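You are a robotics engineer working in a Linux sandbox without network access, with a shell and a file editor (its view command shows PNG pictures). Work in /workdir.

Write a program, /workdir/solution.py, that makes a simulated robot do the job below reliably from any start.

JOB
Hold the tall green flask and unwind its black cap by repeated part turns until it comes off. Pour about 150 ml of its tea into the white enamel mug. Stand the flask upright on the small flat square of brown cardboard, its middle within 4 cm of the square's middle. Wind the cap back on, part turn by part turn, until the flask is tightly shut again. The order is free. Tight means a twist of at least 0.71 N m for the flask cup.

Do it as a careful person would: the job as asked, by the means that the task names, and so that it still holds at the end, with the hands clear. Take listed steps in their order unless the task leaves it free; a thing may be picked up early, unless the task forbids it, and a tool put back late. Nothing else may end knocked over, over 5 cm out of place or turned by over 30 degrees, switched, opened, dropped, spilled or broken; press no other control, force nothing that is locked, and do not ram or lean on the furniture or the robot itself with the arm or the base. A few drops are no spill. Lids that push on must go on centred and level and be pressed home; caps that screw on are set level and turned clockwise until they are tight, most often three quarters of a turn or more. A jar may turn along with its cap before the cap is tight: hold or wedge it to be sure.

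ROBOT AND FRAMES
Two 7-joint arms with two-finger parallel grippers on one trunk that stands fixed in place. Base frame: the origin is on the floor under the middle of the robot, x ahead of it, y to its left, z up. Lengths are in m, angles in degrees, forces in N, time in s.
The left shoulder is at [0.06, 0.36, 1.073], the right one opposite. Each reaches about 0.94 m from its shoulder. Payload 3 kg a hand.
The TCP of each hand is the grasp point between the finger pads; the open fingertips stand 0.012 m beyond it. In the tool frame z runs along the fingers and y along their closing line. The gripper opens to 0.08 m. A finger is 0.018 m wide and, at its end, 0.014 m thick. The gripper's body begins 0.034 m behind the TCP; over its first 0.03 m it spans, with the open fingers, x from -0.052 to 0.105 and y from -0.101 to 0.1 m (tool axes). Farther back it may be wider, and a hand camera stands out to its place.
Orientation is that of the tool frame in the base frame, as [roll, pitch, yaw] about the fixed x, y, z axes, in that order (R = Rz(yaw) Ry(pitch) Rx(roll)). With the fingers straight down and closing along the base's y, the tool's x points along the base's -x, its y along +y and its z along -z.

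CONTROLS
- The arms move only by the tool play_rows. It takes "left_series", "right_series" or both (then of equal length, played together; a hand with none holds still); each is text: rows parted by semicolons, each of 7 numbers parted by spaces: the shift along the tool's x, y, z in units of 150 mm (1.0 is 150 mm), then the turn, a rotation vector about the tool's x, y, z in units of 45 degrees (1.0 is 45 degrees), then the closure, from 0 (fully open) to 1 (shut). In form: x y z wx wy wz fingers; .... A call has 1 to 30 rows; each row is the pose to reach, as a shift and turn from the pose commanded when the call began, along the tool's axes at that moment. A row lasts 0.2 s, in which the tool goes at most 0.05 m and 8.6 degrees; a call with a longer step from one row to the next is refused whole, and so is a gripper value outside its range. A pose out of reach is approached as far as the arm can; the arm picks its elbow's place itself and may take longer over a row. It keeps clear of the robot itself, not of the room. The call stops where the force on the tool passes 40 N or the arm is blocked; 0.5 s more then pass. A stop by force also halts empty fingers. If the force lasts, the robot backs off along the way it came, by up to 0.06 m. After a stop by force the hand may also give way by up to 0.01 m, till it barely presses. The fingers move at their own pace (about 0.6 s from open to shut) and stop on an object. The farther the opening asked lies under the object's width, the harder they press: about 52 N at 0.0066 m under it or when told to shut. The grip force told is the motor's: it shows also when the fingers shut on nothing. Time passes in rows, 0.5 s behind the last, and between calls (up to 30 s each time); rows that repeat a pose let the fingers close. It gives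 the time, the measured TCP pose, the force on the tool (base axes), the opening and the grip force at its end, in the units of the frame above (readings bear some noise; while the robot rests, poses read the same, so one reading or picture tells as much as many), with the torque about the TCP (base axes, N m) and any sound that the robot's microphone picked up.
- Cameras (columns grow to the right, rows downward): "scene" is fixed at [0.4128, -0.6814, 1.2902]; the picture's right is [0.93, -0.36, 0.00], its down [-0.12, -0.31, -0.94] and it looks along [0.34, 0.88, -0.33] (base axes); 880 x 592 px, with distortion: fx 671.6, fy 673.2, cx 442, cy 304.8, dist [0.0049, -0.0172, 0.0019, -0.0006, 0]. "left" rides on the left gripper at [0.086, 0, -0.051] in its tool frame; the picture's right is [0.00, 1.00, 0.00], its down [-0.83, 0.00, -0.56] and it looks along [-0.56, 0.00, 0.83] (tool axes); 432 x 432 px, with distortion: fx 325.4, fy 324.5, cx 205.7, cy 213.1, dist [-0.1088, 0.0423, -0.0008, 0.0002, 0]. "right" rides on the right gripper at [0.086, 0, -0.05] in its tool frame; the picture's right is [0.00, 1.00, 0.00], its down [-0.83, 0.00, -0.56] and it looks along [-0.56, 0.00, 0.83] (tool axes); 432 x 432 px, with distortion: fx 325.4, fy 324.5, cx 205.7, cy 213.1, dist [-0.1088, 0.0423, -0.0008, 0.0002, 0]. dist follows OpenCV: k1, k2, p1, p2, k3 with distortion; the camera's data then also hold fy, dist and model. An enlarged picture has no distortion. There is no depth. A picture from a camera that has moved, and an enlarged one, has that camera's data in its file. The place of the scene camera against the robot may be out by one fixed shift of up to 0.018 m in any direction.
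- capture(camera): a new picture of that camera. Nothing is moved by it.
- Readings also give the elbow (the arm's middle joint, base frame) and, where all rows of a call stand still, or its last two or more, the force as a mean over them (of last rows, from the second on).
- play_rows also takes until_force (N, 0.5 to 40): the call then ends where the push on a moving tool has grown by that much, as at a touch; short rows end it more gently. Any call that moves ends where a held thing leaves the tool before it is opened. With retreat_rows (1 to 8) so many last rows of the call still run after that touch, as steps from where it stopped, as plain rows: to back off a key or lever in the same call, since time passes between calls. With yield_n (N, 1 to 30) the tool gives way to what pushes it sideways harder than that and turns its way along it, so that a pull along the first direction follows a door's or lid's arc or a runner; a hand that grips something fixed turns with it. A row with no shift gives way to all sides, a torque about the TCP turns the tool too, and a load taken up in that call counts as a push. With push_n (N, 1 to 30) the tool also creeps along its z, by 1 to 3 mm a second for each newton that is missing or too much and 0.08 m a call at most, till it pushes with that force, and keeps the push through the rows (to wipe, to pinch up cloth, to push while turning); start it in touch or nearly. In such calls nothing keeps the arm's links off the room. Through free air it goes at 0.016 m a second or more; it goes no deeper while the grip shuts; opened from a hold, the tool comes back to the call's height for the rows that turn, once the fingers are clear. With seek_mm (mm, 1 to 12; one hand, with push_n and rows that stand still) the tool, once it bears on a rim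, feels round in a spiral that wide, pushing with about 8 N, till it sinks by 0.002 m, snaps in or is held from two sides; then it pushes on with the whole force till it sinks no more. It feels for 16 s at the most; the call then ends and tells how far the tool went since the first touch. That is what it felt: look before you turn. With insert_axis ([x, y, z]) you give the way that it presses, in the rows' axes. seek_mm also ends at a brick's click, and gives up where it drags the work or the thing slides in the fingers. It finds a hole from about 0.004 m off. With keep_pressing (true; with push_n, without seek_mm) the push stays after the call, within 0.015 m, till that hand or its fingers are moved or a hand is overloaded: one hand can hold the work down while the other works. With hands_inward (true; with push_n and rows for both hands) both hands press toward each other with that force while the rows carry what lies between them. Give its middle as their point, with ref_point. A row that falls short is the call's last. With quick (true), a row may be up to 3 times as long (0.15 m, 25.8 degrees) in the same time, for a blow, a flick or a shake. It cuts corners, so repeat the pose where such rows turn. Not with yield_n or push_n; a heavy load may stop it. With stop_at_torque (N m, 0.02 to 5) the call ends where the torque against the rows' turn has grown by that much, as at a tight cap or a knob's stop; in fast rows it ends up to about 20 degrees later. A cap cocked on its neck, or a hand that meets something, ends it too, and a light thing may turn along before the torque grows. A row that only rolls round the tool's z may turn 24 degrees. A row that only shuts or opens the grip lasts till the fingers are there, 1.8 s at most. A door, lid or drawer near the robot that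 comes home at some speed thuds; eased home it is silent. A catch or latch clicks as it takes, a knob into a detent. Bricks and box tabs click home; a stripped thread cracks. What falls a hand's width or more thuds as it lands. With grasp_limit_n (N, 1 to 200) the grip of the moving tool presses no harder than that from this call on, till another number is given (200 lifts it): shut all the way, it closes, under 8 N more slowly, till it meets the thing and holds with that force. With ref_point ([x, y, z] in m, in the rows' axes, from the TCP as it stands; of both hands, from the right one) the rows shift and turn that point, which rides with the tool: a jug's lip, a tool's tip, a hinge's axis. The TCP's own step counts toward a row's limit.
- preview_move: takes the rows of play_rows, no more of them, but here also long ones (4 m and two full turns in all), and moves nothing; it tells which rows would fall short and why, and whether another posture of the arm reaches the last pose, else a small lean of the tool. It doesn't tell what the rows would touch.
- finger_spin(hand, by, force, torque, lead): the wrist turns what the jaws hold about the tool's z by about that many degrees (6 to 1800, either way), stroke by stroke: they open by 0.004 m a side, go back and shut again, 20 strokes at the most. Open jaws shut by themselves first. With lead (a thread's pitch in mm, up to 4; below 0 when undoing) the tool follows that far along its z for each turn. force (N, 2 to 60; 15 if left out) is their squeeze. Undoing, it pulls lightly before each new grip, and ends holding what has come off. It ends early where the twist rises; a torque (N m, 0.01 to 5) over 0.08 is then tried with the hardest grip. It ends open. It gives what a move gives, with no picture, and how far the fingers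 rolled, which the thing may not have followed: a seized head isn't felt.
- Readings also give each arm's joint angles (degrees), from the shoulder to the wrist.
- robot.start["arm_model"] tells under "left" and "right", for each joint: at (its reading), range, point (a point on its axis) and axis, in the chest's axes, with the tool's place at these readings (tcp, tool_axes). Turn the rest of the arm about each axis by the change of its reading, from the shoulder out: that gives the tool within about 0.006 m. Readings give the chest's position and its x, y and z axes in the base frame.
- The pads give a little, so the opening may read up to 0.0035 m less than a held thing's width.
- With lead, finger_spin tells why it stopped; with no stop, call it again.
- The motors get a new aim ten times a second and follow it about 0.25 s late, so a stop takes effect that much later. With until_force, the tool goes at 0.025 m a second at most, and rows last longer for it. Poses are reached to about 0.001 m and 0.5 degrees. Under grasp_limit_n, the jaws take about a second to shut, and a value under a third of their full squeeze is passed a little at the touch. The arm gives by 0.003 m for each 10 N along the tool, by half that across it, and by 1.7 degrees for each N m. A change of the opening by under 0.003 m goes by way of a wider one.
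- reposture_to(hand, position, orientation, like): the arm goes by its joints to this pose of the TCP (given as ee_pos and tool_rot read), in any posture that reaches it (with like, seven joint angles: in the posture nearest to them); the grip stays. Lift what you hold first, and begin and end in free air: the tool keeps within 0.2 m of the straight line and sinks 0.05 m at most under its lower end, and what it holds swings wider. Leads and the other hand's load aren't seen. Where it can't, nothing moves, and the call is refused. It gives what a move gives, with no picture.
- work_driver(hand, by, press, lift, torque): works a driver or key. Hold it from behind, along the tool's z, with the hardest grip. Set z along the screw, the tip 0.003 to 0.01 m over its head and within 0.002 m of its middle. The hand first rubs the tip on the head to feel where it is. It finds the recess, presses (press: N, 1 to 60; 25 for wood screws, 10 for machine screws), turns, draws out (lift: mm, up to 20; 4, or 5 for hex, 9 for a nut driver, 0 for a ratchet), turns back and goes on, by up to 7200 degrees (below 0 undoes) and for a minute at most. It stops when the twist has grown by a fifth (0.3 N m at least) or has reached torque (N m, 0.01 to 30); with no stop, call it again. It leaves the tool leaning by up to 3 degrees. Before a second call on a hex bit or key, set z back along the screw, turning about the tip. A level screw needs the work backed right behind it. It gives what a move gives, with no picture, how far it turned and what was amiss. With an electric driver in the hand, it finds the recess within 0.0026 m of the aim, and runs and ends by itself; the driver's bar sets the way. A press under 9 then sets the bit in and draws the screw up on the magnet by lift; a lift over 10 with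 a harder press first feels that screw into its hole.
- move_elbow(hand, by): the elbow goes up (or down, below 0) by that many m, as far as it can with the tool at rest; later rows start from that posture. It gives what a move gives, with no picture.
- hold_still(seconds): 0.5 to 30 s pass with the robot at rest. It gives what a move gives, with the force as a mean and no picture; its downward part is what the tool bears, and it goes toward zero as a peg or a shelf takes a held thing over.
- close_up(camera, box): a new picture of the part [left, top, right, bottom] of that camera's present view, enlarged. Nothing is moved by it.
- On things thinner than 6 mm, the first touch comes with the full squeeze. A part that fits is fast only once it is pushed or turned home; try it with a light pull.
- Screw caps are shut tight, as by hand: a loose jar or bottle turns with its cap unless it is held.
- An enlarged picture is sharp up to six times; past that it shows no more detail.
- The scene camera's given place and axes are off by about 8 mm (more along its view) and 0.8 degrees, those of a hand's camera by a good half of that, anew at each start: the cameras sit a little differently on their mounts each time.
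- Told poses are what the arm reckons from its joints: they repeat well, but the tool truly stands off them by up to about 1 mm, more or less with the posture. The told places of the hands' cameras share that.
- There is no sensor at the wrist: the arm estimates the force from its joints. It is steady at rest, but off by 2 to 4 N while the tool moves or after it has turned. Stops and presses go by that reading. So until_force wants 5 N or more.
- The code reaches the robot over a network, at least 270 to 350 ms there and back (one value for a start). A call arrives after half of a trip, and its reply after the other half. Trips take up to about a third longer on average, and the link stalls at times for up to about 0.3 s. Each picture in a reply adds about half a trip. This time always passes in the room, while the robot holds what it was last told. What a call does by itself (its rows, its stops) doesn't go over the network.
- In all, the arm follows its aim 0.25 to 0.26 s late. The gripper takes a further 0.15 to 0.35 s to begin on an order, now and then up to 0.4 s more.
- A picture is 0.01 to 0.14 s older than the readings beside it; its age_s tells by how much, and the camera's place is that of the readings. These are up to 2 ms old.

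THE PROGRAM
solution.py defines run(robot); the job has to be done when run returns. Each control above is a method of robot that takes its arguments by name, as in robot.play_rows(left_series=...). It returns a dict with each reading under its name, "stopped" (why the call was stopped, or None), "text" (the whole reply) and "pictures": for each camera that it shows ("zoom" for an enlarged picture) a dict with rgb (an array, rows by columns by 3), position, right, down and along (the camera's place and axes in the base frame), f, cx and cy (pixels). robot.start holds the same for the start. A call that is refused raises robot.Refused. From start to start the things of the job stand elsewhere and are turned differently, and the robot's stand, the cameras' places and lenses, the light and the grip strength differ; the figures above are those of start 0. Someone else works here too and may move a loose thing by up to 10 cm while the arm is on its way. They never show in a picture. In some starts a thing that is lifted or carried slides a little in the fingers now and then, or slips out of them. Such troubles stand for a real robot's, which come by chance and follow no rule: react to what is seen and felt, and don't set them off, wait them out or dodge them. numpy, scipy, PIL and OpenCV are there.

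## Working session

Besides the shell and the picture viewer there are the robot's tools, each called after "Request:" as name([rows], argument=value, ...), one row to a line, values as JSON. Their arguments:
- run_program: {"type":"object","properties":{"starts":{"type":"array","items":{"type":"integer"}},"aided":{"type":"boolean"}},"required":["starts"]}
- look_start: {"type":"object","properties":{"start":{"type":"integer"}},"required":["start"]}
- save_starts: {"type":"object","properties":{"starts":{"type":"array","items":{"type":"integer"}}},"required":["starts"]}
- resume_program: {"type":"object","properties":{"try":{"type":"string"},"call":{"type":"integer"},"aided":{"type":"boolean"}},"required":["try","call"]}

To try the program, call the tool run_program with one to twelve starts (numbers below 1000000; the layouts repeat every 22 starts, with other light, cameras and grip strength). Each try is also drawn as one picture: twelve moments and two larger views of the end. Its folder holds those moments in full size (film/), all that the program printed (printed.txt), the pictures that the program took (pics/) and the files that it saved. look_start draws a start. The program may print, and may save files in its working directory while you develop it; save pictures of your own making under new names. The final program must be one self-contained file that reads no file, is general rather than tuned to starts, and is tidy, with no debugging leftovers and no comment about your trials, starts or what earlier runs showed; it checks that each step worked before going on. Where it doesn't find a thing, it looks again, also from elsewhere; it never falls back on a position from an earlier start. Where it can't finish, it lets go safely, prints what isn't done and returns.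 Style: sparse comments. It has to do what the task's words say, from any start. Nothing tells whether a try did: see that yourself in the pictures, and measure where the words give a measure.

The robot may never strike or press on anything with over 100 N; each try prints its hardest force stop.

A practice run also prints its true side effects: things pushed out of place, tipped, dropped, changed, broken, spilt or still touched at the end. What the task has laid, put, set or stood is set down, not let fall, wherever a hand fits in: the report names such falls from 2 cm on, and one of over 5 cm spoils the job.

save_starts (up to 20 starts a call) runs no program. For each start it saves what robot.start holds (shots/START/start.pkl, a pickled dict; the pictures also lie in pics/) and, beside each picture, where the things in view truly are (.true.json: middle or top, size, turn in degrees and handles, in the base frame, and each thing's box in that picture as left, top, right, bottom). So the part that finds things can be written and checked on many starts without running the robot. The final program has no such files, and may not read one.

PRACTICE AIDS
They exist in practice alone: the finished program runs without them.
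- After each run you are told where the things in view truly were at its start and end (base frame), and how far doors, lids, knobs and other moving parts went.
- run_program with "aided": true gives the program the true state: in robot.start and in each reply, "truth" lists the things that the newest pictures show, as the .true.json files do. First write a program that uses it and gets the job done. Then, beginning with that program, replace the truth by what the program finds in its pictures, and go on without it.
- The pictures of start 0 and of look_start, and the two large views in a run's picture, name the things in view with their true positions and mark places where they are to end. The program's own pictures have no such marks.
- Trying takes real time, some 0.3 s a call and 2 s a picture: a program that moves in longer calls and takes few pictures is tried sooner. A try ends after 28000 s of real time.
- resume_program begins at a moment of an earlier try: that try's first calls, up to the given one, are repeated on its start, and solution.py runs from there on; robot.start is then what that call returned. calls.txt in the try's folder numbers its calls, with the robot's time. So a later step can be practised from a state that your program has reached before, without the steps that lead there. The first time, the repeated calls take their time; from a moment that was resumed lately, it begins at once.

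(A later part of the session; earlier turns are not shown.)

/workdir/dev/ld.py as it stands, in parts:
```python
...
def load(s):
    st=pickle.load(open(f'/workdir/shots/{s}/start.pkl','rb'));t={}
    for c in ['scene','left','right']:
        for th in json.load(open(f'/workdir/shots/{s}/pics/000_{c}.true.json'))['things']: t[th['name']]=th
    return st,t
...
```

View /workdir/pics/a.png

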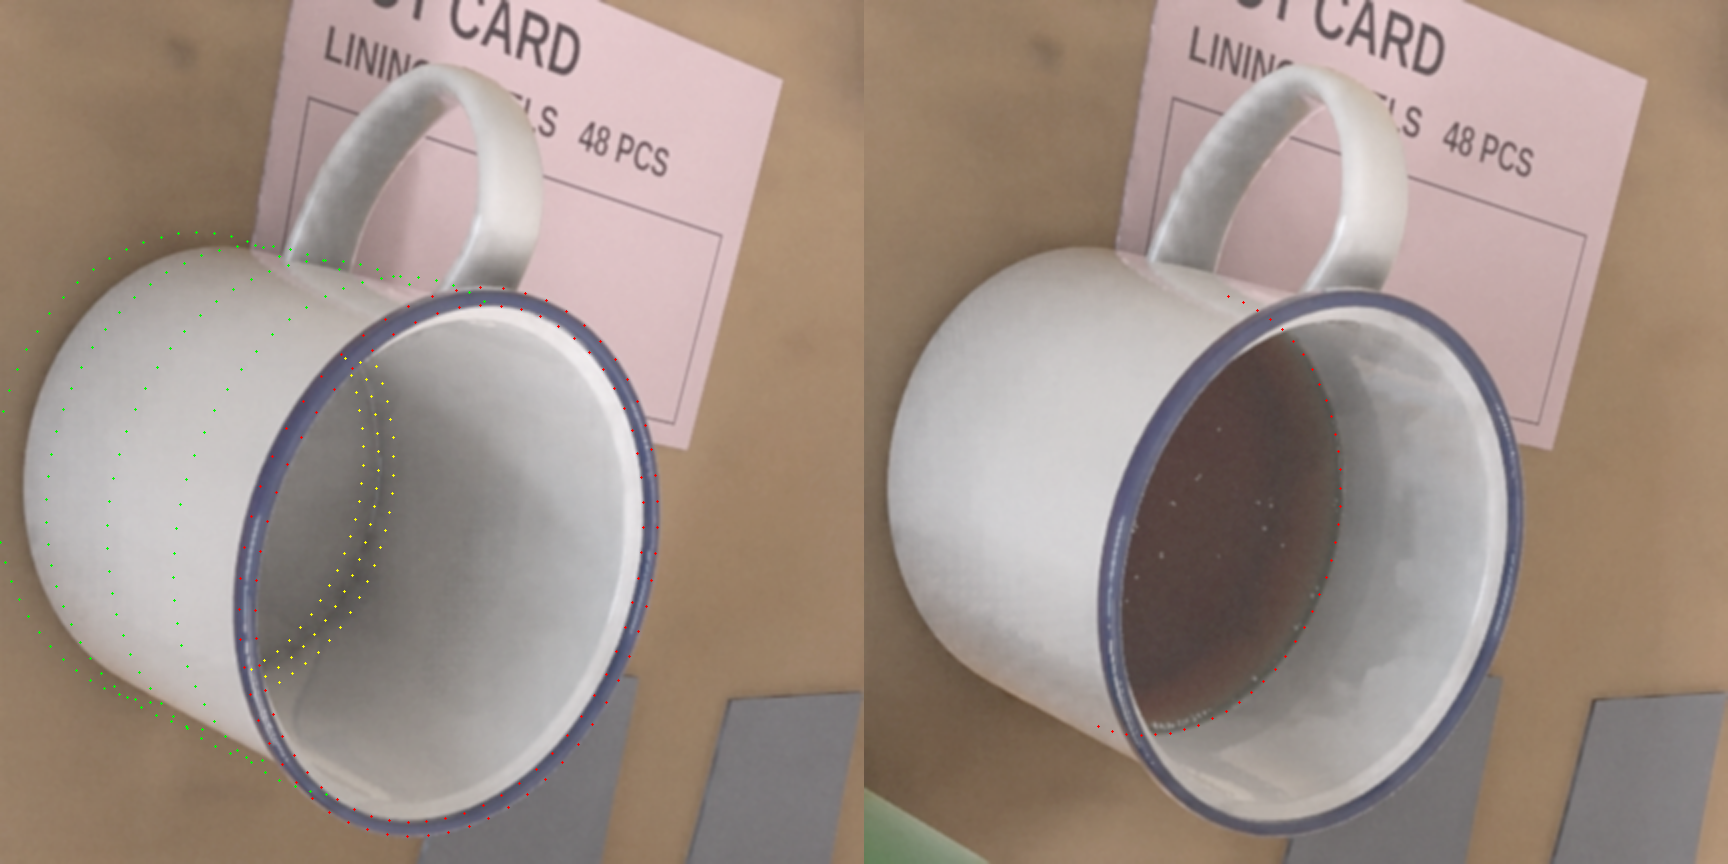

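```bash
cd /workdir; ls; ls dev runs; cat dev/vision.py
```

```text
dev
pics
runs
shots
solution.py
start0
summ.py
dev:
base.py
e1.py
e2.py
e3.py
e4.py
e5.py
e6.py
expl.py
kin.py
ld.py
mont.py
pr.sh
t2.py
t_det.py
t_feat.py
t_fing.py
v0.py
vision.py

runs:
003_start1
004_start1
005_start1
006_start1
007_start1
008_start1
009_start1
010_start1
"""Uncap the flask, pour a measure of tea, cap it again and stand it on the cardboard.

The right hand holds the flask from the side. The left hand works the cap from above,
and its camera watches the level in the mug.
"""
import cv2
import numpy as np
from scipy import ndimage
from scipy.optimize import least_squares
from scipy.spatial.transform import Rotation

BENCH_Z = 0.800
BODY_RADIUS, BODY_HEIGHT = 0.037, 0.195
NECK_RADIUS, FLASK_HEIGHT = 0.027, 0.253
CAP_RADIUS, CAP_BOTTOM, CAP_TOP = 0.0365, 0.199, 0.265
RIM_RADIUS, RIM_HEIGHT = 0.0412, 0.0785
MUG_BORE, MUG_DEPTH = 0.0395, 0.0755
CARD_SIZE, CARD_THICKNESS = (0.100, 0.075), 0.004

CELL = 0.002
UP = np.array([0.0, 0.0, 1.0])


def norm(v):
    return np.linalg.norm(v, axis=-1)


def unit(v):
    return v / norm(v)[..., None]


def level(degrees):
    """The horizontal unit vector of a bearing."""
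    a = np.radians(degrees)
    return np.stack([np.cos(a), np.sin(a), 0 * a], axis=-1)


def bearing(v):
    return np.degrees(np.arctan2(v[1], v[0]))


def apart(a, b):
    return norm(np.asarray(a)[..., :2] - np.asarray(b)[..., :2])


def turn(axis, degrees):
    return Rotation.from_rotvec(np.asarray(axis, float) * degrees, degrees=True).as_matrix()


# ---------------------------------------------------------------- pictures

class View:
    """A picture and its camera, corrected by `mount` (shift, then turn, in camera axes)."""

    def __init__(self, picture, mount=np.zeros(6)):
        axes = np.array([picture["right"], picture["down"], picture["along"]], float)
        self.eye = np.array(picture["position"], float) + mount[:3] @ axes
        self.axes = turn(mount[3:], 1).T @ axes
        self.focal = np.array([picture["f"], picture.get("fy") or picture["f"]])
        self.centre = np.array([picture["cx"], picture["cy"]])
        self.dist = np.zeros(5) if picture.get("dist") is None else picture["dist"]
        self.size = np.array(picture["rgb"].shape[1::-1])
        self.rgb = cv2.GaussianBlur(picture["rgb"].astype(np.float32), (0, 0), 0.7)
        self.log = np.log(self.rgb + 8)
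        self.light = self.log.mean(axis=2)
        self.green = self.log[..., 1] - np.maximum(self.log[..., 0], self.log[..., 2])

    def project(self, points):
        local = (np.asarray(points) - self.eye) @ self.axes.T
        depth = np.maximum(local[..., 2], 1e-3)
        x, y = (np.clip(local[..., i] / depth, -1.5, 1.5) for i in (0, 1))
        k1, k2, p1, p2, k3 = self.dist
        r2 = x * x + y * y
        gain = 1 + r2 * (k1 + r2 * (k2 + r2 * k3))
        bent = np.stack([x * gain + 2 * p1 * x * y + p2 * (r2 + 2 * x * x),
                         y * gain + 2 * p2 * x * y + p1 * (r2 + 2 * y * y)], axis=-1)
        return bent * self.focal + self.centre

    def shows(self, pixels):
        return ((pixels >= 1) & (pixels <= self.size - 2)).all(axis=-1)


def sample(image, pixels):
    if image.ndim == 3:
        return np.stack([sample(image[..., c], pixels) for c in range(3)], axis=-1)
    where = np.moveaxis(pixels[..., ::-1], -1, 0)
    return ndimage.map_coordinates(image, where, order=1, mode="nearest")


def grid(middle, half, z, cell=CELL):
    steps = np.arange(-round(half / cell), round(half / cell) + 1) * cell
    x, y = np.meshgrid(middle[0] + steps, middle[1] + steps, indexing="ij")
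    return np.stack([x, y, np.full_like(x, z)], axis=-1)


def peak(points, score):
    at = np.unravel_index(score.argmax(), score.shape)
    return points[at].copy(), score[at]


def mean_under(image, mask):
    kernel = (mask / mask.sum()).astype(np.float32)
    return cv2.filter2D(image.astype(np.float32), -1, kernel, borderType=cv2.BORDER_CONSTANT)


def fit_outline(view, image, outline, start, spread, reaches, least_drop):
    """Fit outline(values) -> (points, outward directions) to where the image falls off.

    Returns the values and the share of the visible outline that lies on such an edge.
    """
    values = start = np.array(start, float)
    spread = np.broadcast_to(spread, start.shape).astype(float)
    for reach in reaches:
        points, outward = outline(values)
        pixels = view.project(points)
        normals = unit(view.project(points + 1e-4 * outward) - pixels + 1e-12)
        steps = np.arange(-reach - 2, reach + 2.1, 0.25)
        profile = sample(image, pixels[:, None] + steps[:, None] * normals[:, None])
        drop = profile[:, :-16] - profile[:, 16:]
        best = (drop + profile[:, 4:-12] - profile[:, 12:-4]).argmax(axis=1)
        edges = pixels + steps[8 + best, None] * normals
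        visible = view.shows(pixels)
        good = visible & view.shows(edges) & (drop[np.arange(len(best)), best] > least_drop)
        if good.sum() < 8:
            return values, 0.0

        def misses(v):
            return ((view.project(outline(v)[0]) - edges) * normals).sum(axis=1)[good]

        values = least_squares(lambda v: np.r_[misses(v), (v - start) / spread], values,
                               loss="cauchy", f_scale=max(0.8, reach / 5), x_scale=spread,
                               max_nfev=25).x
    return values, (np.abs(misses(values)) < 2).sum() / max(visible.sum(), len(visible) / 2)


def calibrate_mount(picture, tcp, axes):
    """How a hand camera sits on its mount, from the outline of the open finger pads."""
    view = View(picture)
    points, outward = [], []
    for s in (-1, 1):
        corners = np.array([[8.75, 41.5 * s, 9.9], [8.75, 49.8 * s, 9.9], [8.75, 49.8 * s, -4.55],
                            [-10.4, 49.65 * s, -4.55], [-10.4, 41 * s, -4.55]]) / 1000
        for a, b, n in zip(corners, corners[1:], ([0, 0, 1], [0, s, 0.8], [-0.8, s, 0], [-1, 0, 0])):
            points += list(np.linspace(a, b, 10)[2:-2])
            outward += [n] * 6
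    local = (np.array(points) @ axes.T + tcp - view.eye) @ view.axes.T
    outward = unit(np.array(outward, float)) @ axes.T

    def outline(mount):
        return view.eye + (local - mount[:3]) @ turn(mount[3:], 1) @ view.axes, outward

    steps = np.arange(-0.012, 0.0121, 0.001)
    shifts = np.stack(np.meshgrid(steps, steps, 1.5 * steps), axis=-1).reshape(-1, 3)
    shifted = view.eye + (local[::2] - shifts[:, None]) @ view.axes
    outside, inside = (sample(view.light, view.project(shifted + d * outward[::2]))
                       for d in (0.001, -0.001))
    shift, _ = peak(shifts, np.clip(outside - inside, -0.4, 0.4).mean(axis=1))
    return fit_outline(view, -view.light, outline, np.r_[shift, 0, 0, 0],
                       [0.02, 0.02, 0.02, 0.25, 0.25, 1.0], (4, 2), 0.15)


def silhouette(view, foot, axis, heights, radii):
    """Both side lines of a round thing as the camera sees them: points, outward directions."""
    toward = view.eye - foot
    toward = toward - (toward @ axis)[..., None] * axis
    distance = norm(toward)[..., None, None]
    toward = unit(toward)[..., None, :]
    heights, radii = (np.tile(v, 2)[:, None] for v in np.broadcast_arrays(heights, radii))
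    side = np.repeat([1, -1], len(heights) // 2)[:, None]
    cos = np.minimum(radii / distance, 0.99)
    outward = cos * toward + side * np.sqrt(1 - cos ** 2) * np.cross(axis, toward)
    return foot[..., None, :] + heights * axis + radii * outward, outward


def spot_flask(views, middle, half, cell):
    """The foot of the upright flask to about a cell, or None."""
    feet = grid(middle, half, BENCH_Z, cell)
    heights = np.linspace(0.03, 0.18, 6)
    total = 0
    for view in views:
        green = np.clip((view.green - 0.1) / 0.15, 0, 1)
        points, outward = silhouette(view, feet, UP, heights, BODY_RADIUS)
        inside, outside = (view.project(points + d * outward) for d in (-0.012, 0.012))
        cap = view.project(feet + (CAP_TOP - 0.01) * UP)
        score = view.shows(inside) * (1.3 * sample(green, inside) - 0.3 - sample(green, outside))
        total = total + score.mean(axis=-1) - 0.5 * view.shows(cap) * sample(green, cap)
    foot, score = peak(feet, ndimage.gaussian_filter(total, 0.005 / cell))
    return foot if score > 0.45 else None


def fit_flask(view, foot):
    """The foot of the upright flask from its two side lines, or None."""
    def outline(v):
        return silhouette(view, np.r_[v, BENCH_Z], UP, np.linspace(0.04, 0.18, 24), BODY_RADIUS)

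    reach = round(0.012 * view.focal[0] / norm(foot + 0.12 * UP - view.eye))
    xy, share = fit_outline(view, view.green, outline, foot[:2], 0.03, (reach, 5, 3), 0.08)
    return np.r_[xy, BENCH_Z] if share > 0.62 else None


def spot_mug(views, middle, half):
    """The middle of the mug's rim, a thin dark ring with white inside, or None."""
    points = grid(middle, half, BENCH_Z + RIM_HEIGHT)
    radius = norm(grid((0, 0), 0.054, 0))
    found = []
    for view in views:
        pixels = view.project(points)
        log, seen = sample(view.log, pixels), view.shows(pixels)
        ridge = cv2.morphologyEx(log[..., 0], cv2.MORPH_BLACKHAT, np.ones((5, 5), np.uint8))
        ridge = seen * np.clip(ridge / 0.25, 0, 1)
        white = seen * (np.ptp(log, axis=-1) < 0.33)
        ring = mean_under(ridge, abs(radius - RIM_RADIUS) < 0.0015)
        beside = mean_under(ridge, abs(abs(radius - RIM_RADIUS) - 0.008) < 0.002)
        found.append(peak(points, (ring - beside) * mean_under(white, radius < 0.036)))
    rim, score = max(found, key=lambda f: f[1])
    DEBUG['mug'] = [round(float(f[1]), 2) for f in found]
    return rim if score > 0.25 else None


def bench_maps(views, points):
    """How much each point of the bench top looks like bare wood, and like cardboard."""
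    wood = card = np.zeros(points.shape[:2])
    for view in views:
        pixels = view.project(points)
        log = cv2.GaussianBlur(sample(view.log, pixels), (0, 0), 1.0)
        red, yellow = log[..., 0] - log[..., 1], log[..., 1] - log[..., 2]
        warm = view.shows(pixels) & (red > 0.12) & (yellow > 0.15) & (yellow < 0.7)
        orange = warm & (yellow - red > -0.02)
        if orange.sum() < 500:
            continue
        tint = yellow - red - np.median((yellow - red)[orange])
        full = warm * np.clip(2.5 - abs(red - np.median(red[orange]) - 0.01) / 0.03, 0, 1)
        wood = np.maximum(wood, full * np.clip(3 - abs(tint) / 0.02, 0, 1))
        card = np.maximum(card, full * np.clip(3 - abs(tint + 0.105) / 0.02, 0, 1))
    return wood, card


def spot_card(views, middle, half):
    """The middle of the cardboard and the share of it that is seen."""
    points = grid(middle, half, BENCH_Z + CARD_THICKNESS)
    wood, card = bench_maps(views, points)
    offsets = grid((0, 0), 0.08, 0)
    found = []
    for angle in range(0, 180, 10):
        beyond = (abs(offsets @ turn(UP, angle))[..., :2] - np.array(CARD_SIZE) / 2).max(axis=-1)
        border = (beyond > 0.004) & (beyond < 0.014)
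        found.append(peak(points, mean_under(card - wood, beyond < 0) - mean_under(card, border)))
    return max(found, key=lambda f: f[1])


DEBUG = {}
```

```bash
cd /workdir; cat dev/base.py; echo ------; cat dev/e6.py; echo ------; cat dev/ld.py; echo -----; cat dev/kin.py; cat dev/pr.sh
```

```text
import numpy as np, cv2, pickle
from scipy.spatial.transform import Rotation as Rot
np.set_printoptions(precision=4,suppress=True,linewidth=200)
def skew(a): return np.array([[0,-a[2],a[1]],[a[2],0,-a[0]],[-a[1],a[0],0]])
class Kin:
    def __init__(s,m,chest):
        s.at=np.radians(m['at']); s.lo,s.hi=np.radians(m['range']).T
        s.pt=np.array(m['point'])+chest; s.ax=np.array(m['axis']); s.ax/=np.linalg.norm(s.ax,axis=1)[:,None]
        s.tcp=np.array(m['tcp'])+chest; s.R=Rot.from_matrix(np.array(m['tool_axes']).T).as_matrix()
        s.K=[skew(a) for a in s.ax]; s.K2=[k@k for k in s.K]
    def fk(s,q):
        R=np.eye(3);t=np.zeros(3);P=[];A=[]
        for i in range(7):
            P.append(R@s.pt[i]+t);A.append(R@s.ax[i])
            d=q[i]-s.at[i]; r=np.eye(3)+np.sin(d)*s.K[i]+(1-np.cos(d))*s.K2[i]
            t=t+R@(s.pt[i]-r@s.pt[i]);R=R@r
        return R@s.tcp+t,R@s.R,np.array(P),np.array(A)
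    def ik(s,p,R,q,n=80):
        q=q.copy()
        for _ in range(n):
            c,C,P,A=s.fk(q)
            e=np.r_[p-c,0.3*Rot.from_matrix(R@C.T).as_rotvec()]
            if np.linalg.norm(e)<2e-4: return q,0
            J=np.vstack([np.cross(A,c-P).T,0.3*A.T])
            d=J.T@np.linalg.solve(J@J.T+1e-4*np.eye(6),e)
            d*=min(1,0.3/np.abs(d).max())
            q=np.clip(q+d,s.lo+0.03,s.hi-0.03)
        return q,np.linalg.norm(e)
def side(yaw,roll=0):
    z=np.array([np.cos(yaw),np.sin(yaw),0]);x=np.array([0,0,1.]);R=np.c_[x,np.cross(z,x),z]
    return R@Rot.from_rotvec([0,0,roll]).as_matrix()
def down(yaw):
    return Rot.from_euler('z',yaw).as_matrix()@np.diag([-1.,1,-1])
class Rig:
    def __init__(s,robot):
        s.robot=robot; s.now=dict(robot.start); s.closure={h:(0. if s.now[h+'_gripper_force']<5 else 1.) for h in('left','right')}
    def call(s,name,show=True,**kw):
        import time;t0=time.time();r=getattr(s.robot,name)(**kw); s.now.update(r); print('   wall %s %.1f'%(name,time.time()-t0),[(t['centre'],t['yaw'],t['tilt']) for t in r.get('truth') or [] if t['name'] in('flask cup','vacuum flask')])
        if show:
            print('>>',name,{k:v for k,v in kw.items() if 'series' not in k},'stopped',r['stopped'],list(r.get('pictures',{})))
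            hs=[h for h in('left','right') if h+'_series' in kw or kw.get('hand')==h] or ['left','right']
            for h in hs:
                if h+'_ee_pos' in r: print('  ',h[0],r['time'],r[h+'_ee_pos'],r[h+'_tool_rot'],'F',r[h+'_wrist_force'],'T',r[h+'_ft_torque'],'gap',r[h+'_finger_gap'],r[h+'_gripper_force'],r[h+'_joint angles'])
            x=[l for l in r['text'].split('\n') if not l.startswith(('left_','right_','chest','time:','truth'))]
            if x: print('   TEXT',' | '.join(x)[:900])
        return r
    def pose(s,h):
        return np.array(s.now[h+'_ee_pos']),Rot.from_euler('xyz',s.now[h+'_tool_rot'],degrees=True).as_matrix()
    def play(s,h,poses,**kw):
        for i in range(0,len(poses),30):
            p,R=s.pose(h)
            rows=[' '.join('%.5f'%v for v in np.r_[R.T@(a-p)/0.15,Rot.from_matrix(R.T@B).as_rotvec(degrees=True)/45,s.closure[h]]) for a,B in poses[i:i+30]]
            r=s.call('play_rows',**{h+'_series':';'.join(rows)},**kw)
            if r['stopped']: break
        return r
    def move(s,h,p1,R1=None,step=0.03,turn=7,**kw):
        p,R=s.pose(h); p1=np.array(p1)
        R1=R if R1 is None else R1
        w=Rot.from_matrix(R.T@R1).as_rotvec()
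        n=int(max(1,np.ceil(np.linalg.norm(p1-p)/step),np.ceil(np.degrees(np.linalg.norm(w))/turn)))
        return s.play(h,[(p+(p1-p)*t,R@Rot.from_rotvec(w*t).as_matrix()) for t in np.arange(1,n+1)/n],**kw)
    def grip(s,h,c,**kw):
        s.closure[h]=c
        return s.play(h,[s.pose(h)]*2,**kw)
    def repost(s,h,p,R,like):
        return s.call('reposture_to',hand=h,position=[float(v) for v in p],orientation=[float(v) for v in Rot.from_matrix(R).as_euler('xyz',degrees=True)],like=[float(v) for v in like])
    def cap(s,c): return s.call('capture',show=False,camera=c)['pictures'][c]
    def zoom(s,c,box): return s.call('close_up',show=False,camera=c,box=[int(v) for v in box])['pictures']['zoom']
def proj(pic,P):
    d=np.array(P)-pic['position']
    return np.array([pic['cx']+pic['f']*(d@pic['right'])/(d@pic['along']),pic['cy']+pic['f']*(d@pic['down'])/(d@pic['along'])])
Z=np.array([0,0,1.])
import warnings; warnings.filterwarnings('ignore')
def truth(g,cam='scene',names=('vacuum flask','flask cup')):
    r=g.call('capture',show=False,camera=cam)
    for t in r.get('truth') or []:
        if t['name'] in names: print('   TRUE',{k:v for k,v in t.items() if k not in('size','box')})
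def rows(g,h,rs,**kw):
    g.closure[h]=rs[-1][6]
    return g.call('play_rows',**{h+'_series':';'.join(' '.join('%.5f'%v for v in np.array(r)/[.15,.15,.15,45,45,45,1]) for r in rs)},**kw)
def pour_pose(M,psi,th,top=0.104,rn=0.025,back=0.015):
    R=side(psi,th); d=side(psi)[:,1]
    lip=np.array([top,rn,0.005])
    pts=np.array([[top-0.253,0.037,0.005],[-0.03,0.101,-0.05]])
    low=((pts-lip)@R.T)[:,2].min()
    lz=max(0.815-low,0.905)
    L=np.array([M[0],M[1],lz])-back*d
    return L-R@lip,R
def zoomat(g,cam,P,half):
    pic=g.cap(cam); u,v=proj(pic,P); w=half*pic['f']/((np.array(P)-pic['position'])@pic['along'])
    H,W=pic['rgb'].shape[:2]
    box=[max(0,u-w),max(0,v-w),min(W,u+w),min(H,v+w)]
    g.zoom(cam,box); return box
SH={'left':np.array([0.06,0.36,1.073]),'right':np.array([0.06,-0.36,1.073])}
def unit(v): return v/np.linalg.norm(v)
def stretch(h,p,R):
    r=p-0.207*R[:,2]-SH[h]; a=r@R[:,2]
    return np.hypot(np.linalg.norm(r-a*R[:,2])-0.088,a)
def heading(xy):
    d=np.array(xy[:2])-SH['right'][:2]
    return np.arctan2(d[1],d[0])+np.radians(np.interp(np.linalg.norm(d),[0.39,0.52,0.85,0.92],[62,36,33,24]))
def hull_points(h=0.15):
    a=np.linspace(0,2*np.pi,24,endpoint=False)
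    P=[[z-h,r*np.cos(t),0.005+r*np.sin(t)] for z,r in [(z,0.038) for z in np.linspace(0,0.197,20)]+[(z,0.028) for z in np.linspace(0.2,0.253,7)] for t in a]
    P+=[[x,y,z] for x in np.linspace(-0.022,0.022,5) for y in np.linspace(0,0.103,12) for z in(-0.034,-0.05)]
    P+=[[x,0.103,-0.09] for x in(-0.032,0.032)]+[[x,0.066,z] for x in(-0.011,0.011) for z in(-0.03,-0.015,0)]
    return np.array(P)
HP=hull_points()
def pour_pose(M,psi,th):
    R=side(psi,th); S=side(psi)
    p=np.array([M[0],M[1],0])-0.122*S[:,1]-0.005*S[:,2]
    W=HP@R.T+p
    r=np.linalg.norm(W[:,:2]-M[:2],axis=1)
    floor=np.interp(r,[0.052,0.075],[0.893,0.812])
    return p+Z*(floor-W[:,2]).max(),R
def aim(cam,target,xdir,off):
    v=unit(np.array(target)-cam); x=unit(xdir-(xdir@v)*v)
    R=np.c_[x,np.cross(v,x),v]@Rot.from_euler('y',off,degrees=True).as_matrix()
    return cam-R@[0.086,0,-0.051],R
------
def run(robot):
    g=Rig(robot)
    g.cap('scene');g.cap('left');g.zoom('left',[100,0,300,200])
    g.move('left',[0.635,-0.1125,1.112],down(np.radians(-70)),step=0.045)
    g.move('left',[0.635,-0.1125,1.038],step=0.01,until_force=8)
    for i in range(8):
        r=rows(g,'left',[[0,0,0,0,0,a*15,1] for a in range(1,7)],push_n=5,stop_at_torque=0.4,grasp_limit_n=18)
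        if r['stopped']: break
        rows(g,'left',[[0,0,0,0,0,0,0]]+[[0,0,0,0,0,-a*22.5,0] for a in range(1,5)]+[[0,0,0,0,0,-90,1]],grasp_limit_n=200)
    rows(g,'left',[[0,0,0,0,0,0,0]]+[[0,0,0,0,0,-20,0]]+[[0,0,0,0,0,-20,1]],grasp_limit_n=200)
    rows(g,'left',[[0,0,0,0,0,a*1.5,1] for a in range(1,25)],stop_at_torque=1.0)
    for i in range(3):
        r=rows(g,'left',[[0,0,0,0,0,2,1]]*2)
    print(' '*3000)
------
import pickle,json,numpy as np
from scipy.spatial.transform import Rotation
np.set_printoptions(precision=2,suppress=True,linewidth=200)
def load(s):
    st=pickle.load(open(f'/workdir/shots/{s}/start.pkl','rb'));t={}
    for c in ['scene','left','right']:
        for th in json.load(open(f'/workdir/shots/{s}/pics/000_{c}.true.json'))['things']: t[th['name']]=th
    return st,t
def tool(st,h): return np.array(st[h+'_ee_pos']),Rotation.from_euler('xyz',st[h+'_tool_rot'],degrees=True).as_matrix()
from PIL import Image
def pic(path):
    path='/workdir/runs/'+path.replace('/','/pics/')
    d=json.load(open(path+'.json'));d['rgb']=np.array(Image.open(path+'.png').convert('RGB'));return d
-----
import numpy as np
from scipy.spatial.transform import Rotation as Rot

def skew(a): return np.array([[0,-a[2],a[1]],[a[2],0,-a[0]],[-a[1],a[0],0]])
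class Kin:
    def __init__(s,m,chest):
        s.at=np.radians(m['at']); s.lo,s.hi=np.radians(m['range']).T
        s.pt=np.array(m['point'])+chest; s.ax=np.array(m['axis']); s.ax/=np.linalg.norm(s.ax,axis=1)[:,None]
        s.tcp=np.array(m['tcp'])+chest; s.R=Rot.from_matrix(np.array(m['tool_axes']).T).as_matrix()
        s.K=[skew(a) for a in s.ax]; s.K2=[k@k for k in s.K]
    def fk(s,q):
        R=np.eye(3);t=np.zeros(3);P=[];A=[]
        for i in range(7):
            P.append(R@s.pt[i]+t);A.append(R@s.ax[i])
            d=q[i]-s.at[i]; r=np.eye(3)+np.sin(d)*s.K[i]+(1-np.cos(d))*s.K2[i]
            t=t+R@(s.pt[i]-r@s.pt[i]);R=R@r
        return R@s.tcp+t,R@s.R,np.array(P),np.array(A)
    def ik(s,p,R,q,n=80):
        q=q.copy()
        for _ in range(n):
            c,C,P,A=s.fk(q)
            e=np.r_[p-c,0.3*Rot.from_matrix(R@C.T).as_rotvec()]
            if np.linalg.norm(e)<2e-4: return q,0
            J=np.vstack([np.cross(A,c-P).T,0.3*A.T])
            d=J.T@np.linalg.solve(J@J.T+1e-4*np.eye(6),e)
            d*=min(1,0.3/np.abs(d).max())
            q=np.clip(q+d,s.lo+0.03,s.hi-0.03)
        return q,np.linalg.norm(e)
def side(yaw,roll=0):
    z=np.array([np.cos(yaw),np.sin(yaw),0]);x=np.array([0,0,1.]);R=np.c_[x,np.cross(z,x),z]
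    return R@Rot.from_rotvec([0,0,roll]).as_matrix()
if __name__=='__main__':
    import pickle
    np.set_printoptions(precision=4,suppress=True,linewidth=160)
    s0=pickle.load(open('../shots/0/start.pkl','rb'))
    for h in ['left','right']:
        k=Kin(s0['arm_model'][h],np.array(s0['chest position']))
        for n in [1,11,20]:
            s=pickle.load(open(f'../shots/{n}/start.pkl','rb'))
            p,R,_,_=k.fk(np.radians(s[h+'_joint angles']))
            print(h,s[h+'_joint angles'],p,s[h+'_ee_pos'],Rot.from_matrix(R).as_euler('xyz',degrees=True),s[h+'_tool_rot'])
        s=pickle.load(open(f'../shots/11/start.pkl','rb'))
        print(s['arm_model'][h]['tool_axes'])
        p,R,P,A=k.fk(np.zeros(7));print(p,R,P,A,sep='\n')
grep -v "TEXT [a-z]* joints allow a turn about the tool's z of: [^|]*$" /workdir/runs/$1/printed.txt | grep -v "play_rows {} stopped None \[\]" | cut -c1-${2:-260}
```

```bash
cd /workdir; cat dev/e3.py; echo -----; cat dev/e4.py; echo -----; cat dev/e5.py; echo ----; cat dev/t_det.py; echo ----; cat dev/t2.py; ls runs/009_start1/pics; python3 -c "
import sys;sys.path.insert(0,'dev')
from ld import *
st,t=load(1)
for k,v in t.items(): print(v)
print([k for k in st])
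"
```

```text
def run(robot):
    g=Rig(robot)
    F=np.array([0.633,-0.114,0.95]); M=np.array([0.813,-0.135,0.86])
    g.move('left',[F[0],F[1],1.14],step=0.015)
    zoomat(g,'scene',F+[0,0,0.12],0.09)
    g.cap('right')
    R=down(np.radians(-150))@Rot.from_euler('y',15,degrees=True).as_matrix()
    g.move('left',np.array([F[0],F[1],1.27])-R@[0.086,0,-0.051],R)
    zoomat(g,'left',F+[0,0,0.1],0.05)
    R=down(np.radians(-120))@Rot.from_euler('y',-5,degrees=True).as_matrix()
    g.move('left',np.array([0.80,-0.03,1.17])-R@[0.086,0,-0.051],R)
    box=zoomat(g,'left',M,0.065)
    g.move('right',g.pose('right')[0]+0.02*Z,step=0.01)
    g.call('hold_still',seconds=1)
    psi=np.radians(55)
    p,R=pour_pose(M,psi,np.radians(30))
    g.move('right',[0.66,-0.04,0.97],side(psi),step=0.02)
    g.move('right',p,R,step=0.02,turn=5)
    g.play('right',[pour_pose(M,psi,np.radians(a)) for a in range(34,51,4)])
    truth(g)
    for a in [55,60,65,70]:
        g.play('right',[pour_pose(M,psi,np.radians(b)) for b in np.linspace(a-4,a,5)])
        g.call('hold_still',seconds=1)
        g.zoom('left',box)
    truth(g)
-----
def run(robot):
    g=Rig(robot)
    M=np.array([0.813,-0.135,0.86])
    psi=np.radians(55)
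    b=psi+np.radians(35); el=np.radians(52)
    cam=M+0.36*np.array([np.cos(b)*np.cos(el),np.sin(b)*np.cos(el),np.sin(el)])
    p,R=aim(cam,M,Z,13); print(stretch('left',p,R))
    g.move('left',p,R,step=0.045)
    box=zoomat(g,'left',M,0.07)
    g.move('right',g.pose('right')[0]+0.015*Z,step=0.01)
    p,R=pour_pose(M,psi,0)
    g.move('right',p,R,step=0.03)
    g.play('right',[pour_pose(M,psi,np.radians(a)) for a in range(5,61,5)])
    prev=60
    for a in [66,70,72,74,76,78,80,82,84]:
        g.play('right',[pour_pose(M,psi,np.radians(b)) for b in list(np.linspace(prev,a,4)[1:])+[a]*4]); prev=a
        g.zoom('left',box)
    zoomat(g,'scene',M+[0,0,0.03],0.12)
    truth(g,names=('vacuum flask','enamel mug'))
-----
def run(robot):
    g=Rig(robot)
    M=np.array([0.813,-0.135,0.86])
    hp,hR=g.pose('right'); lp,lR=g.pose('left'); lq=g.now['left_joint angles']
    psi=np.radians(55)
    b=psi+np.radians(30); el=np.radians(50)
    cam=M+0.36*np.array([np.cos(b)*np.cos(el),np.sin(b)*np.cos(el),np.sin(el)])
    p,R=aim(cam,M,np.array([1,0.3,0]),13); print(stretch('left',p,R))
    g.move('left',lp+[0,0.12,0.01],step=0.045)
    g.repost('left',p,R,g.now['left_joint angles'])
    box=zoomat(g,'left',M,0.07)
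    g.move('right',g.pose('right')[0]+0.015*Z,step=0.01)
    p,R=pour_pose(M,psi,0)
    g.move('right',p,R,step=0.03)
    g.play('right',[pour_pose(M,psi,np.radians(a)) for a in range(8,81,8)])
    prev=80
    for a,n in [(84,5),(85.5,6),(87,7)]:
        g.play('right',[pour_pose(M,psi,np.radians(b)) for b in list(np.linspace(prev,a,3)[1:])]); prev=a
        for i in range(n):
            r=g.call('close_up',show=False,camera='left',box=[int(v) for v in box]); print(r.get('time'),r['text'][:100])
    g.play('right',[pour_pose(M,psi,np.radians(a)) for a in range(80,-1,-8)])
    g.zoom('left',box)
    g.move('right',hp+0.012*Z,hR)
    g.move('right',hp-0.004*Z,hR,until_force=8)
    g.move('right',hp,hR)
    g.cap('right')
    g.repost('left',lp+[0,0.1,0.01],lR,lq)
    g.move('left',[0.633,-0.114,1.115],down(np.radians(-75)),step=0.045)
    g.cap('left')
    g.move('left',[0.633,-0.114,1.040],step=0.01,until_force=8)
    truth(g)
    for i in range(8):
        r=rows(g,'left',[[0,0,0,0,0,a*20,1] for a in range(1,5)],push_n=5,stop_at_torque=0.4)
        truth(g,names=('flask cup',))
        if r['stopped']: break
        rows(g,'left',[[0,0,0,0,0,0,0]]+[[0,0,0,0,0,-a*20,0] for a in range(1,5)]+[[0,0,0,0,0,-80,1]])
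    truth(g)
----
from vision import *
from ld import *
import time,sys
M=[]
for s in range(40):
    st,t=load(s);t0=time.time()
    cal={h:calibrate_mount(st['pictures'][h],*tool(st,h)) for h in('left','right')}
    M+=[c[0] for c in cal.values()]
    V=[View(st['pictures'][h],cal[h][0]) for h in cal];S=View(st['pictures']['scene'])
    t1=time.time();f=spot_flask(V+[S],(0.65,-0.15),0.7,0.01);t2=time.time()
    m=spot_mug(V,f,0.4);t3=time.time();c,cs=spot_card(V,f,0.45);t4=time.time()
    e=lambda p,n:None if p is None else ((p[:2]-t[n]['centre'][:2])*1000).round()
    print(s,[round(float(c_[1]),2) for c_ in cal.values()],'F',e(f,'vacuum flask'),*[e(fit_flask(v,f),'vacuum flask') for v in V],'M',e(m,'enamel mug'),DEBUG['mug'],'C',e(c,'cardboard scrap'),round(cs,2),np.diff([t0,t1,t2,t3,t4]) if s==0 else '')
print(np.mean(M,0)*[1e3,1e3,1e3,1,1,1],np.std(M,0)*[1e3,1e3,1e3,1,1,1])
----
from vision import *
from ld import *
for s in range(40):
    st,t=load(s)
    cal={h:calibrate_mount(st['pictures'][h],*tool(st,h)) for h in('left','right')}
    V=[View(st['pictures'][h],cal[h][0]) for h in cal]
    T=np.array(t['enamel mug']['centre'])-0.016*level(t['enamel mug']['yaw'])
    m=spot_mug(V,T,0.4);a=DEBUG['mug'];spot_mug(V,T+turn(UP,t['enamel mug']['yaw'])@[0.1,0.38,0],0.28);b=DEBUG['mug'];spot_mug(V,T+turn(UP,t['enamel mug']['yaw'])@[0.1,-0.38,0],0.28)
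    print(s,None if m is None else((m-T)[:2]*1000).round(),a,max(b+DEBUG['mug']),end=' | ' if s%3<2 else '\n')
print()
st,t=load(1);cal={h:calibrate_mount(st['pictures'][h],*tool(st,h))[0] for h in('left','right')}
for n in['003_start1/003_right','003_start1/006_right']:
    v=View(pic(n),cal['right']);f=spot_flask([v],(0.65,-0.1),0.14,0.005);print(f,(fit_flask(v,f)-[0.633,-0.114,0.8])*1000)
v=View(pic('009_start1/074_zoom'),cal['left']);m=spot_mug([v],(0.8,-0.13),0.1);print(m*1000,DEBUG)
v2=View(pic('009_start1/103_zoom'),cal['left'])
d=level(np.arange(0,360,6.))
def ring(x):
    c=x[:3]+0.0412*d;tan=np.cross(UP,d);n=unit(np.cross(tan,c-v.eye))
    return np.vstack([c+x[3]*n,c-x[3]*n]),np.vstack([n,-n])
blue=v.log[...,2]-v.log[...,0]
x,q=fit_outline(v,blue,ring,np.r_[m,0.002],0.01,(8,4,3),0.1);print(x*1000,q)
far=level(bearing(m-v.eye)+np.arange(-95,96,5.))
y,q=fit_outline(v2,-v2.light,lambda k:(x[:3]+k[0]*far-k[1]*UP,far),[0.039,0.04],0.01,(25,8,3),0.1);print('tea',y*1000,q)
far2=level(bearing(m-v.eye)+np.arange(-50,51,5.))
im=[w.rgb.astype(np.uint8).copy() for w in(v,v2)]
im=[cv2.resize((255*(i/255)**0.6).astype(np.uint8),None,fx=2,fy=2,interpolation=cv2.INTER_CUBIC) for i in im]
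def dots(i,P,c):
    for a in v.project(P): cv2.circle(im[i],(int(round(a[0]*2+.5)),int(round(a[1]*2+.5))),1,c,-1)
dots(0,ring(x)[0],(255,0,0));dots(1,x[:3]+y[0]*far-y[1]*UP,(255,0,0))
for dep in(0.070,0.075,0.080): dots(0,x[:3]+0.0395*far2-dep*UP,(255,255,0))
for dep in(0.02,0.04,0.06,0.0785): dots(0,x[:3]-0.0415*far-dep*UP,(0,255,0))
Image.fromarray(np.hstack(im)).save('../pics/a.png')
073_left.json
073_left.png
074_zoom.json
074_zoom.png
080_zoom.json
080_zoom.png
081_zoom.json
081_zoom.png
082_zoom.json
082_zoom.png
083_zoom.json
083_zoom.png
084_zoom.json
084_zoom.png
086_zoom.json
086_zoom.png
088_zoom.json
088_zoom.png
089_zoom.json
089_zoom.png
090_zoom.json
090_zoom.png
091_zoom.json
091_zoom.png
092_zoom.json
092_zoom.png
094_zoom.json
094_zoom.png
095_zoom.json
095_zoom.png
096_zoom.json
096_zoom.png
097_zoom.json
097_zoom.png
099_zoom.json
099_zoom.png
100_zoom.json
100_zoom.png
101_zoom.json
101_zoom.png
103_zoom.json
103_zoom.png
108_right.json
108_right.png
112_left.json
112_left.png
114_scene.json
114_scene.png
116_scene.json
116_scene.png
119_scene.json
119_scene.png
122_scene.json
122_scene.png
125_scene.json
125_scene.png
128_scene.json
128_scene.png
131_scene.json
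131_scene.png
134_scene.json
134_scene.png
137_scene.json
137_scene.png
139_scene.json
139_scene.png
{'name': 'vacuum flask', 'centre': [0.633, -0.114, 0.926], 'size': [0.076, 0.076, 0.253], 'yaw': 175.0, 'tilt': 0, 'foot_top_z': [0.8, 1.053], 'box': [275, 128, 375, 240]}
{'name': 'enamel mug', 'centre': [0.813, -0.135, 0.841], 'size': [0.118, 0.086, 0.08], 'yaw': 0.0, 'tilt': 1, 'foot_top_z': [0.8, 0.881], 'handles': [[0.869, -0.135, 0.852]], 'box': [251, 218, 309, 289]}
{'name': 'cardboard scrap', 'centre': [0.858, -0.018, 0.802], 'size': [0.1, 0.075, 0.004], 'yaw': 8.0, 'tilt': 0, 'foot_top_z': [0.8, 0.804], 'box': [309, 246, 329, 282]}
{'name': 'flask cup', 'centre': [0.633, -0.114, 1.032], 'size': [0.074, 0.072, 0.066], 'yaw': 175.0, 'tilt': 0, 'foot_top_z': [0.999, 1.065], 'box': [308, 198, 407, 297]}
['stopped', 'text', 'time', 'left_ee_pos', 'left_tool_rot', 'left_wrist_force', 'left_ft_torque', 'left_finger_gap', 'left_gripper_force', 'left_joint angles', 'left_elbow', 'right_ee_pos', 'right_tool_rot', 'right_wrist_force', 'right_ft_torque', 'right_finger_gap', 'right_gripper_force', 'right_joint angles', 'right_elbow', 'chest position', 'chest axes', 'pictures', 'arm_model']
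```

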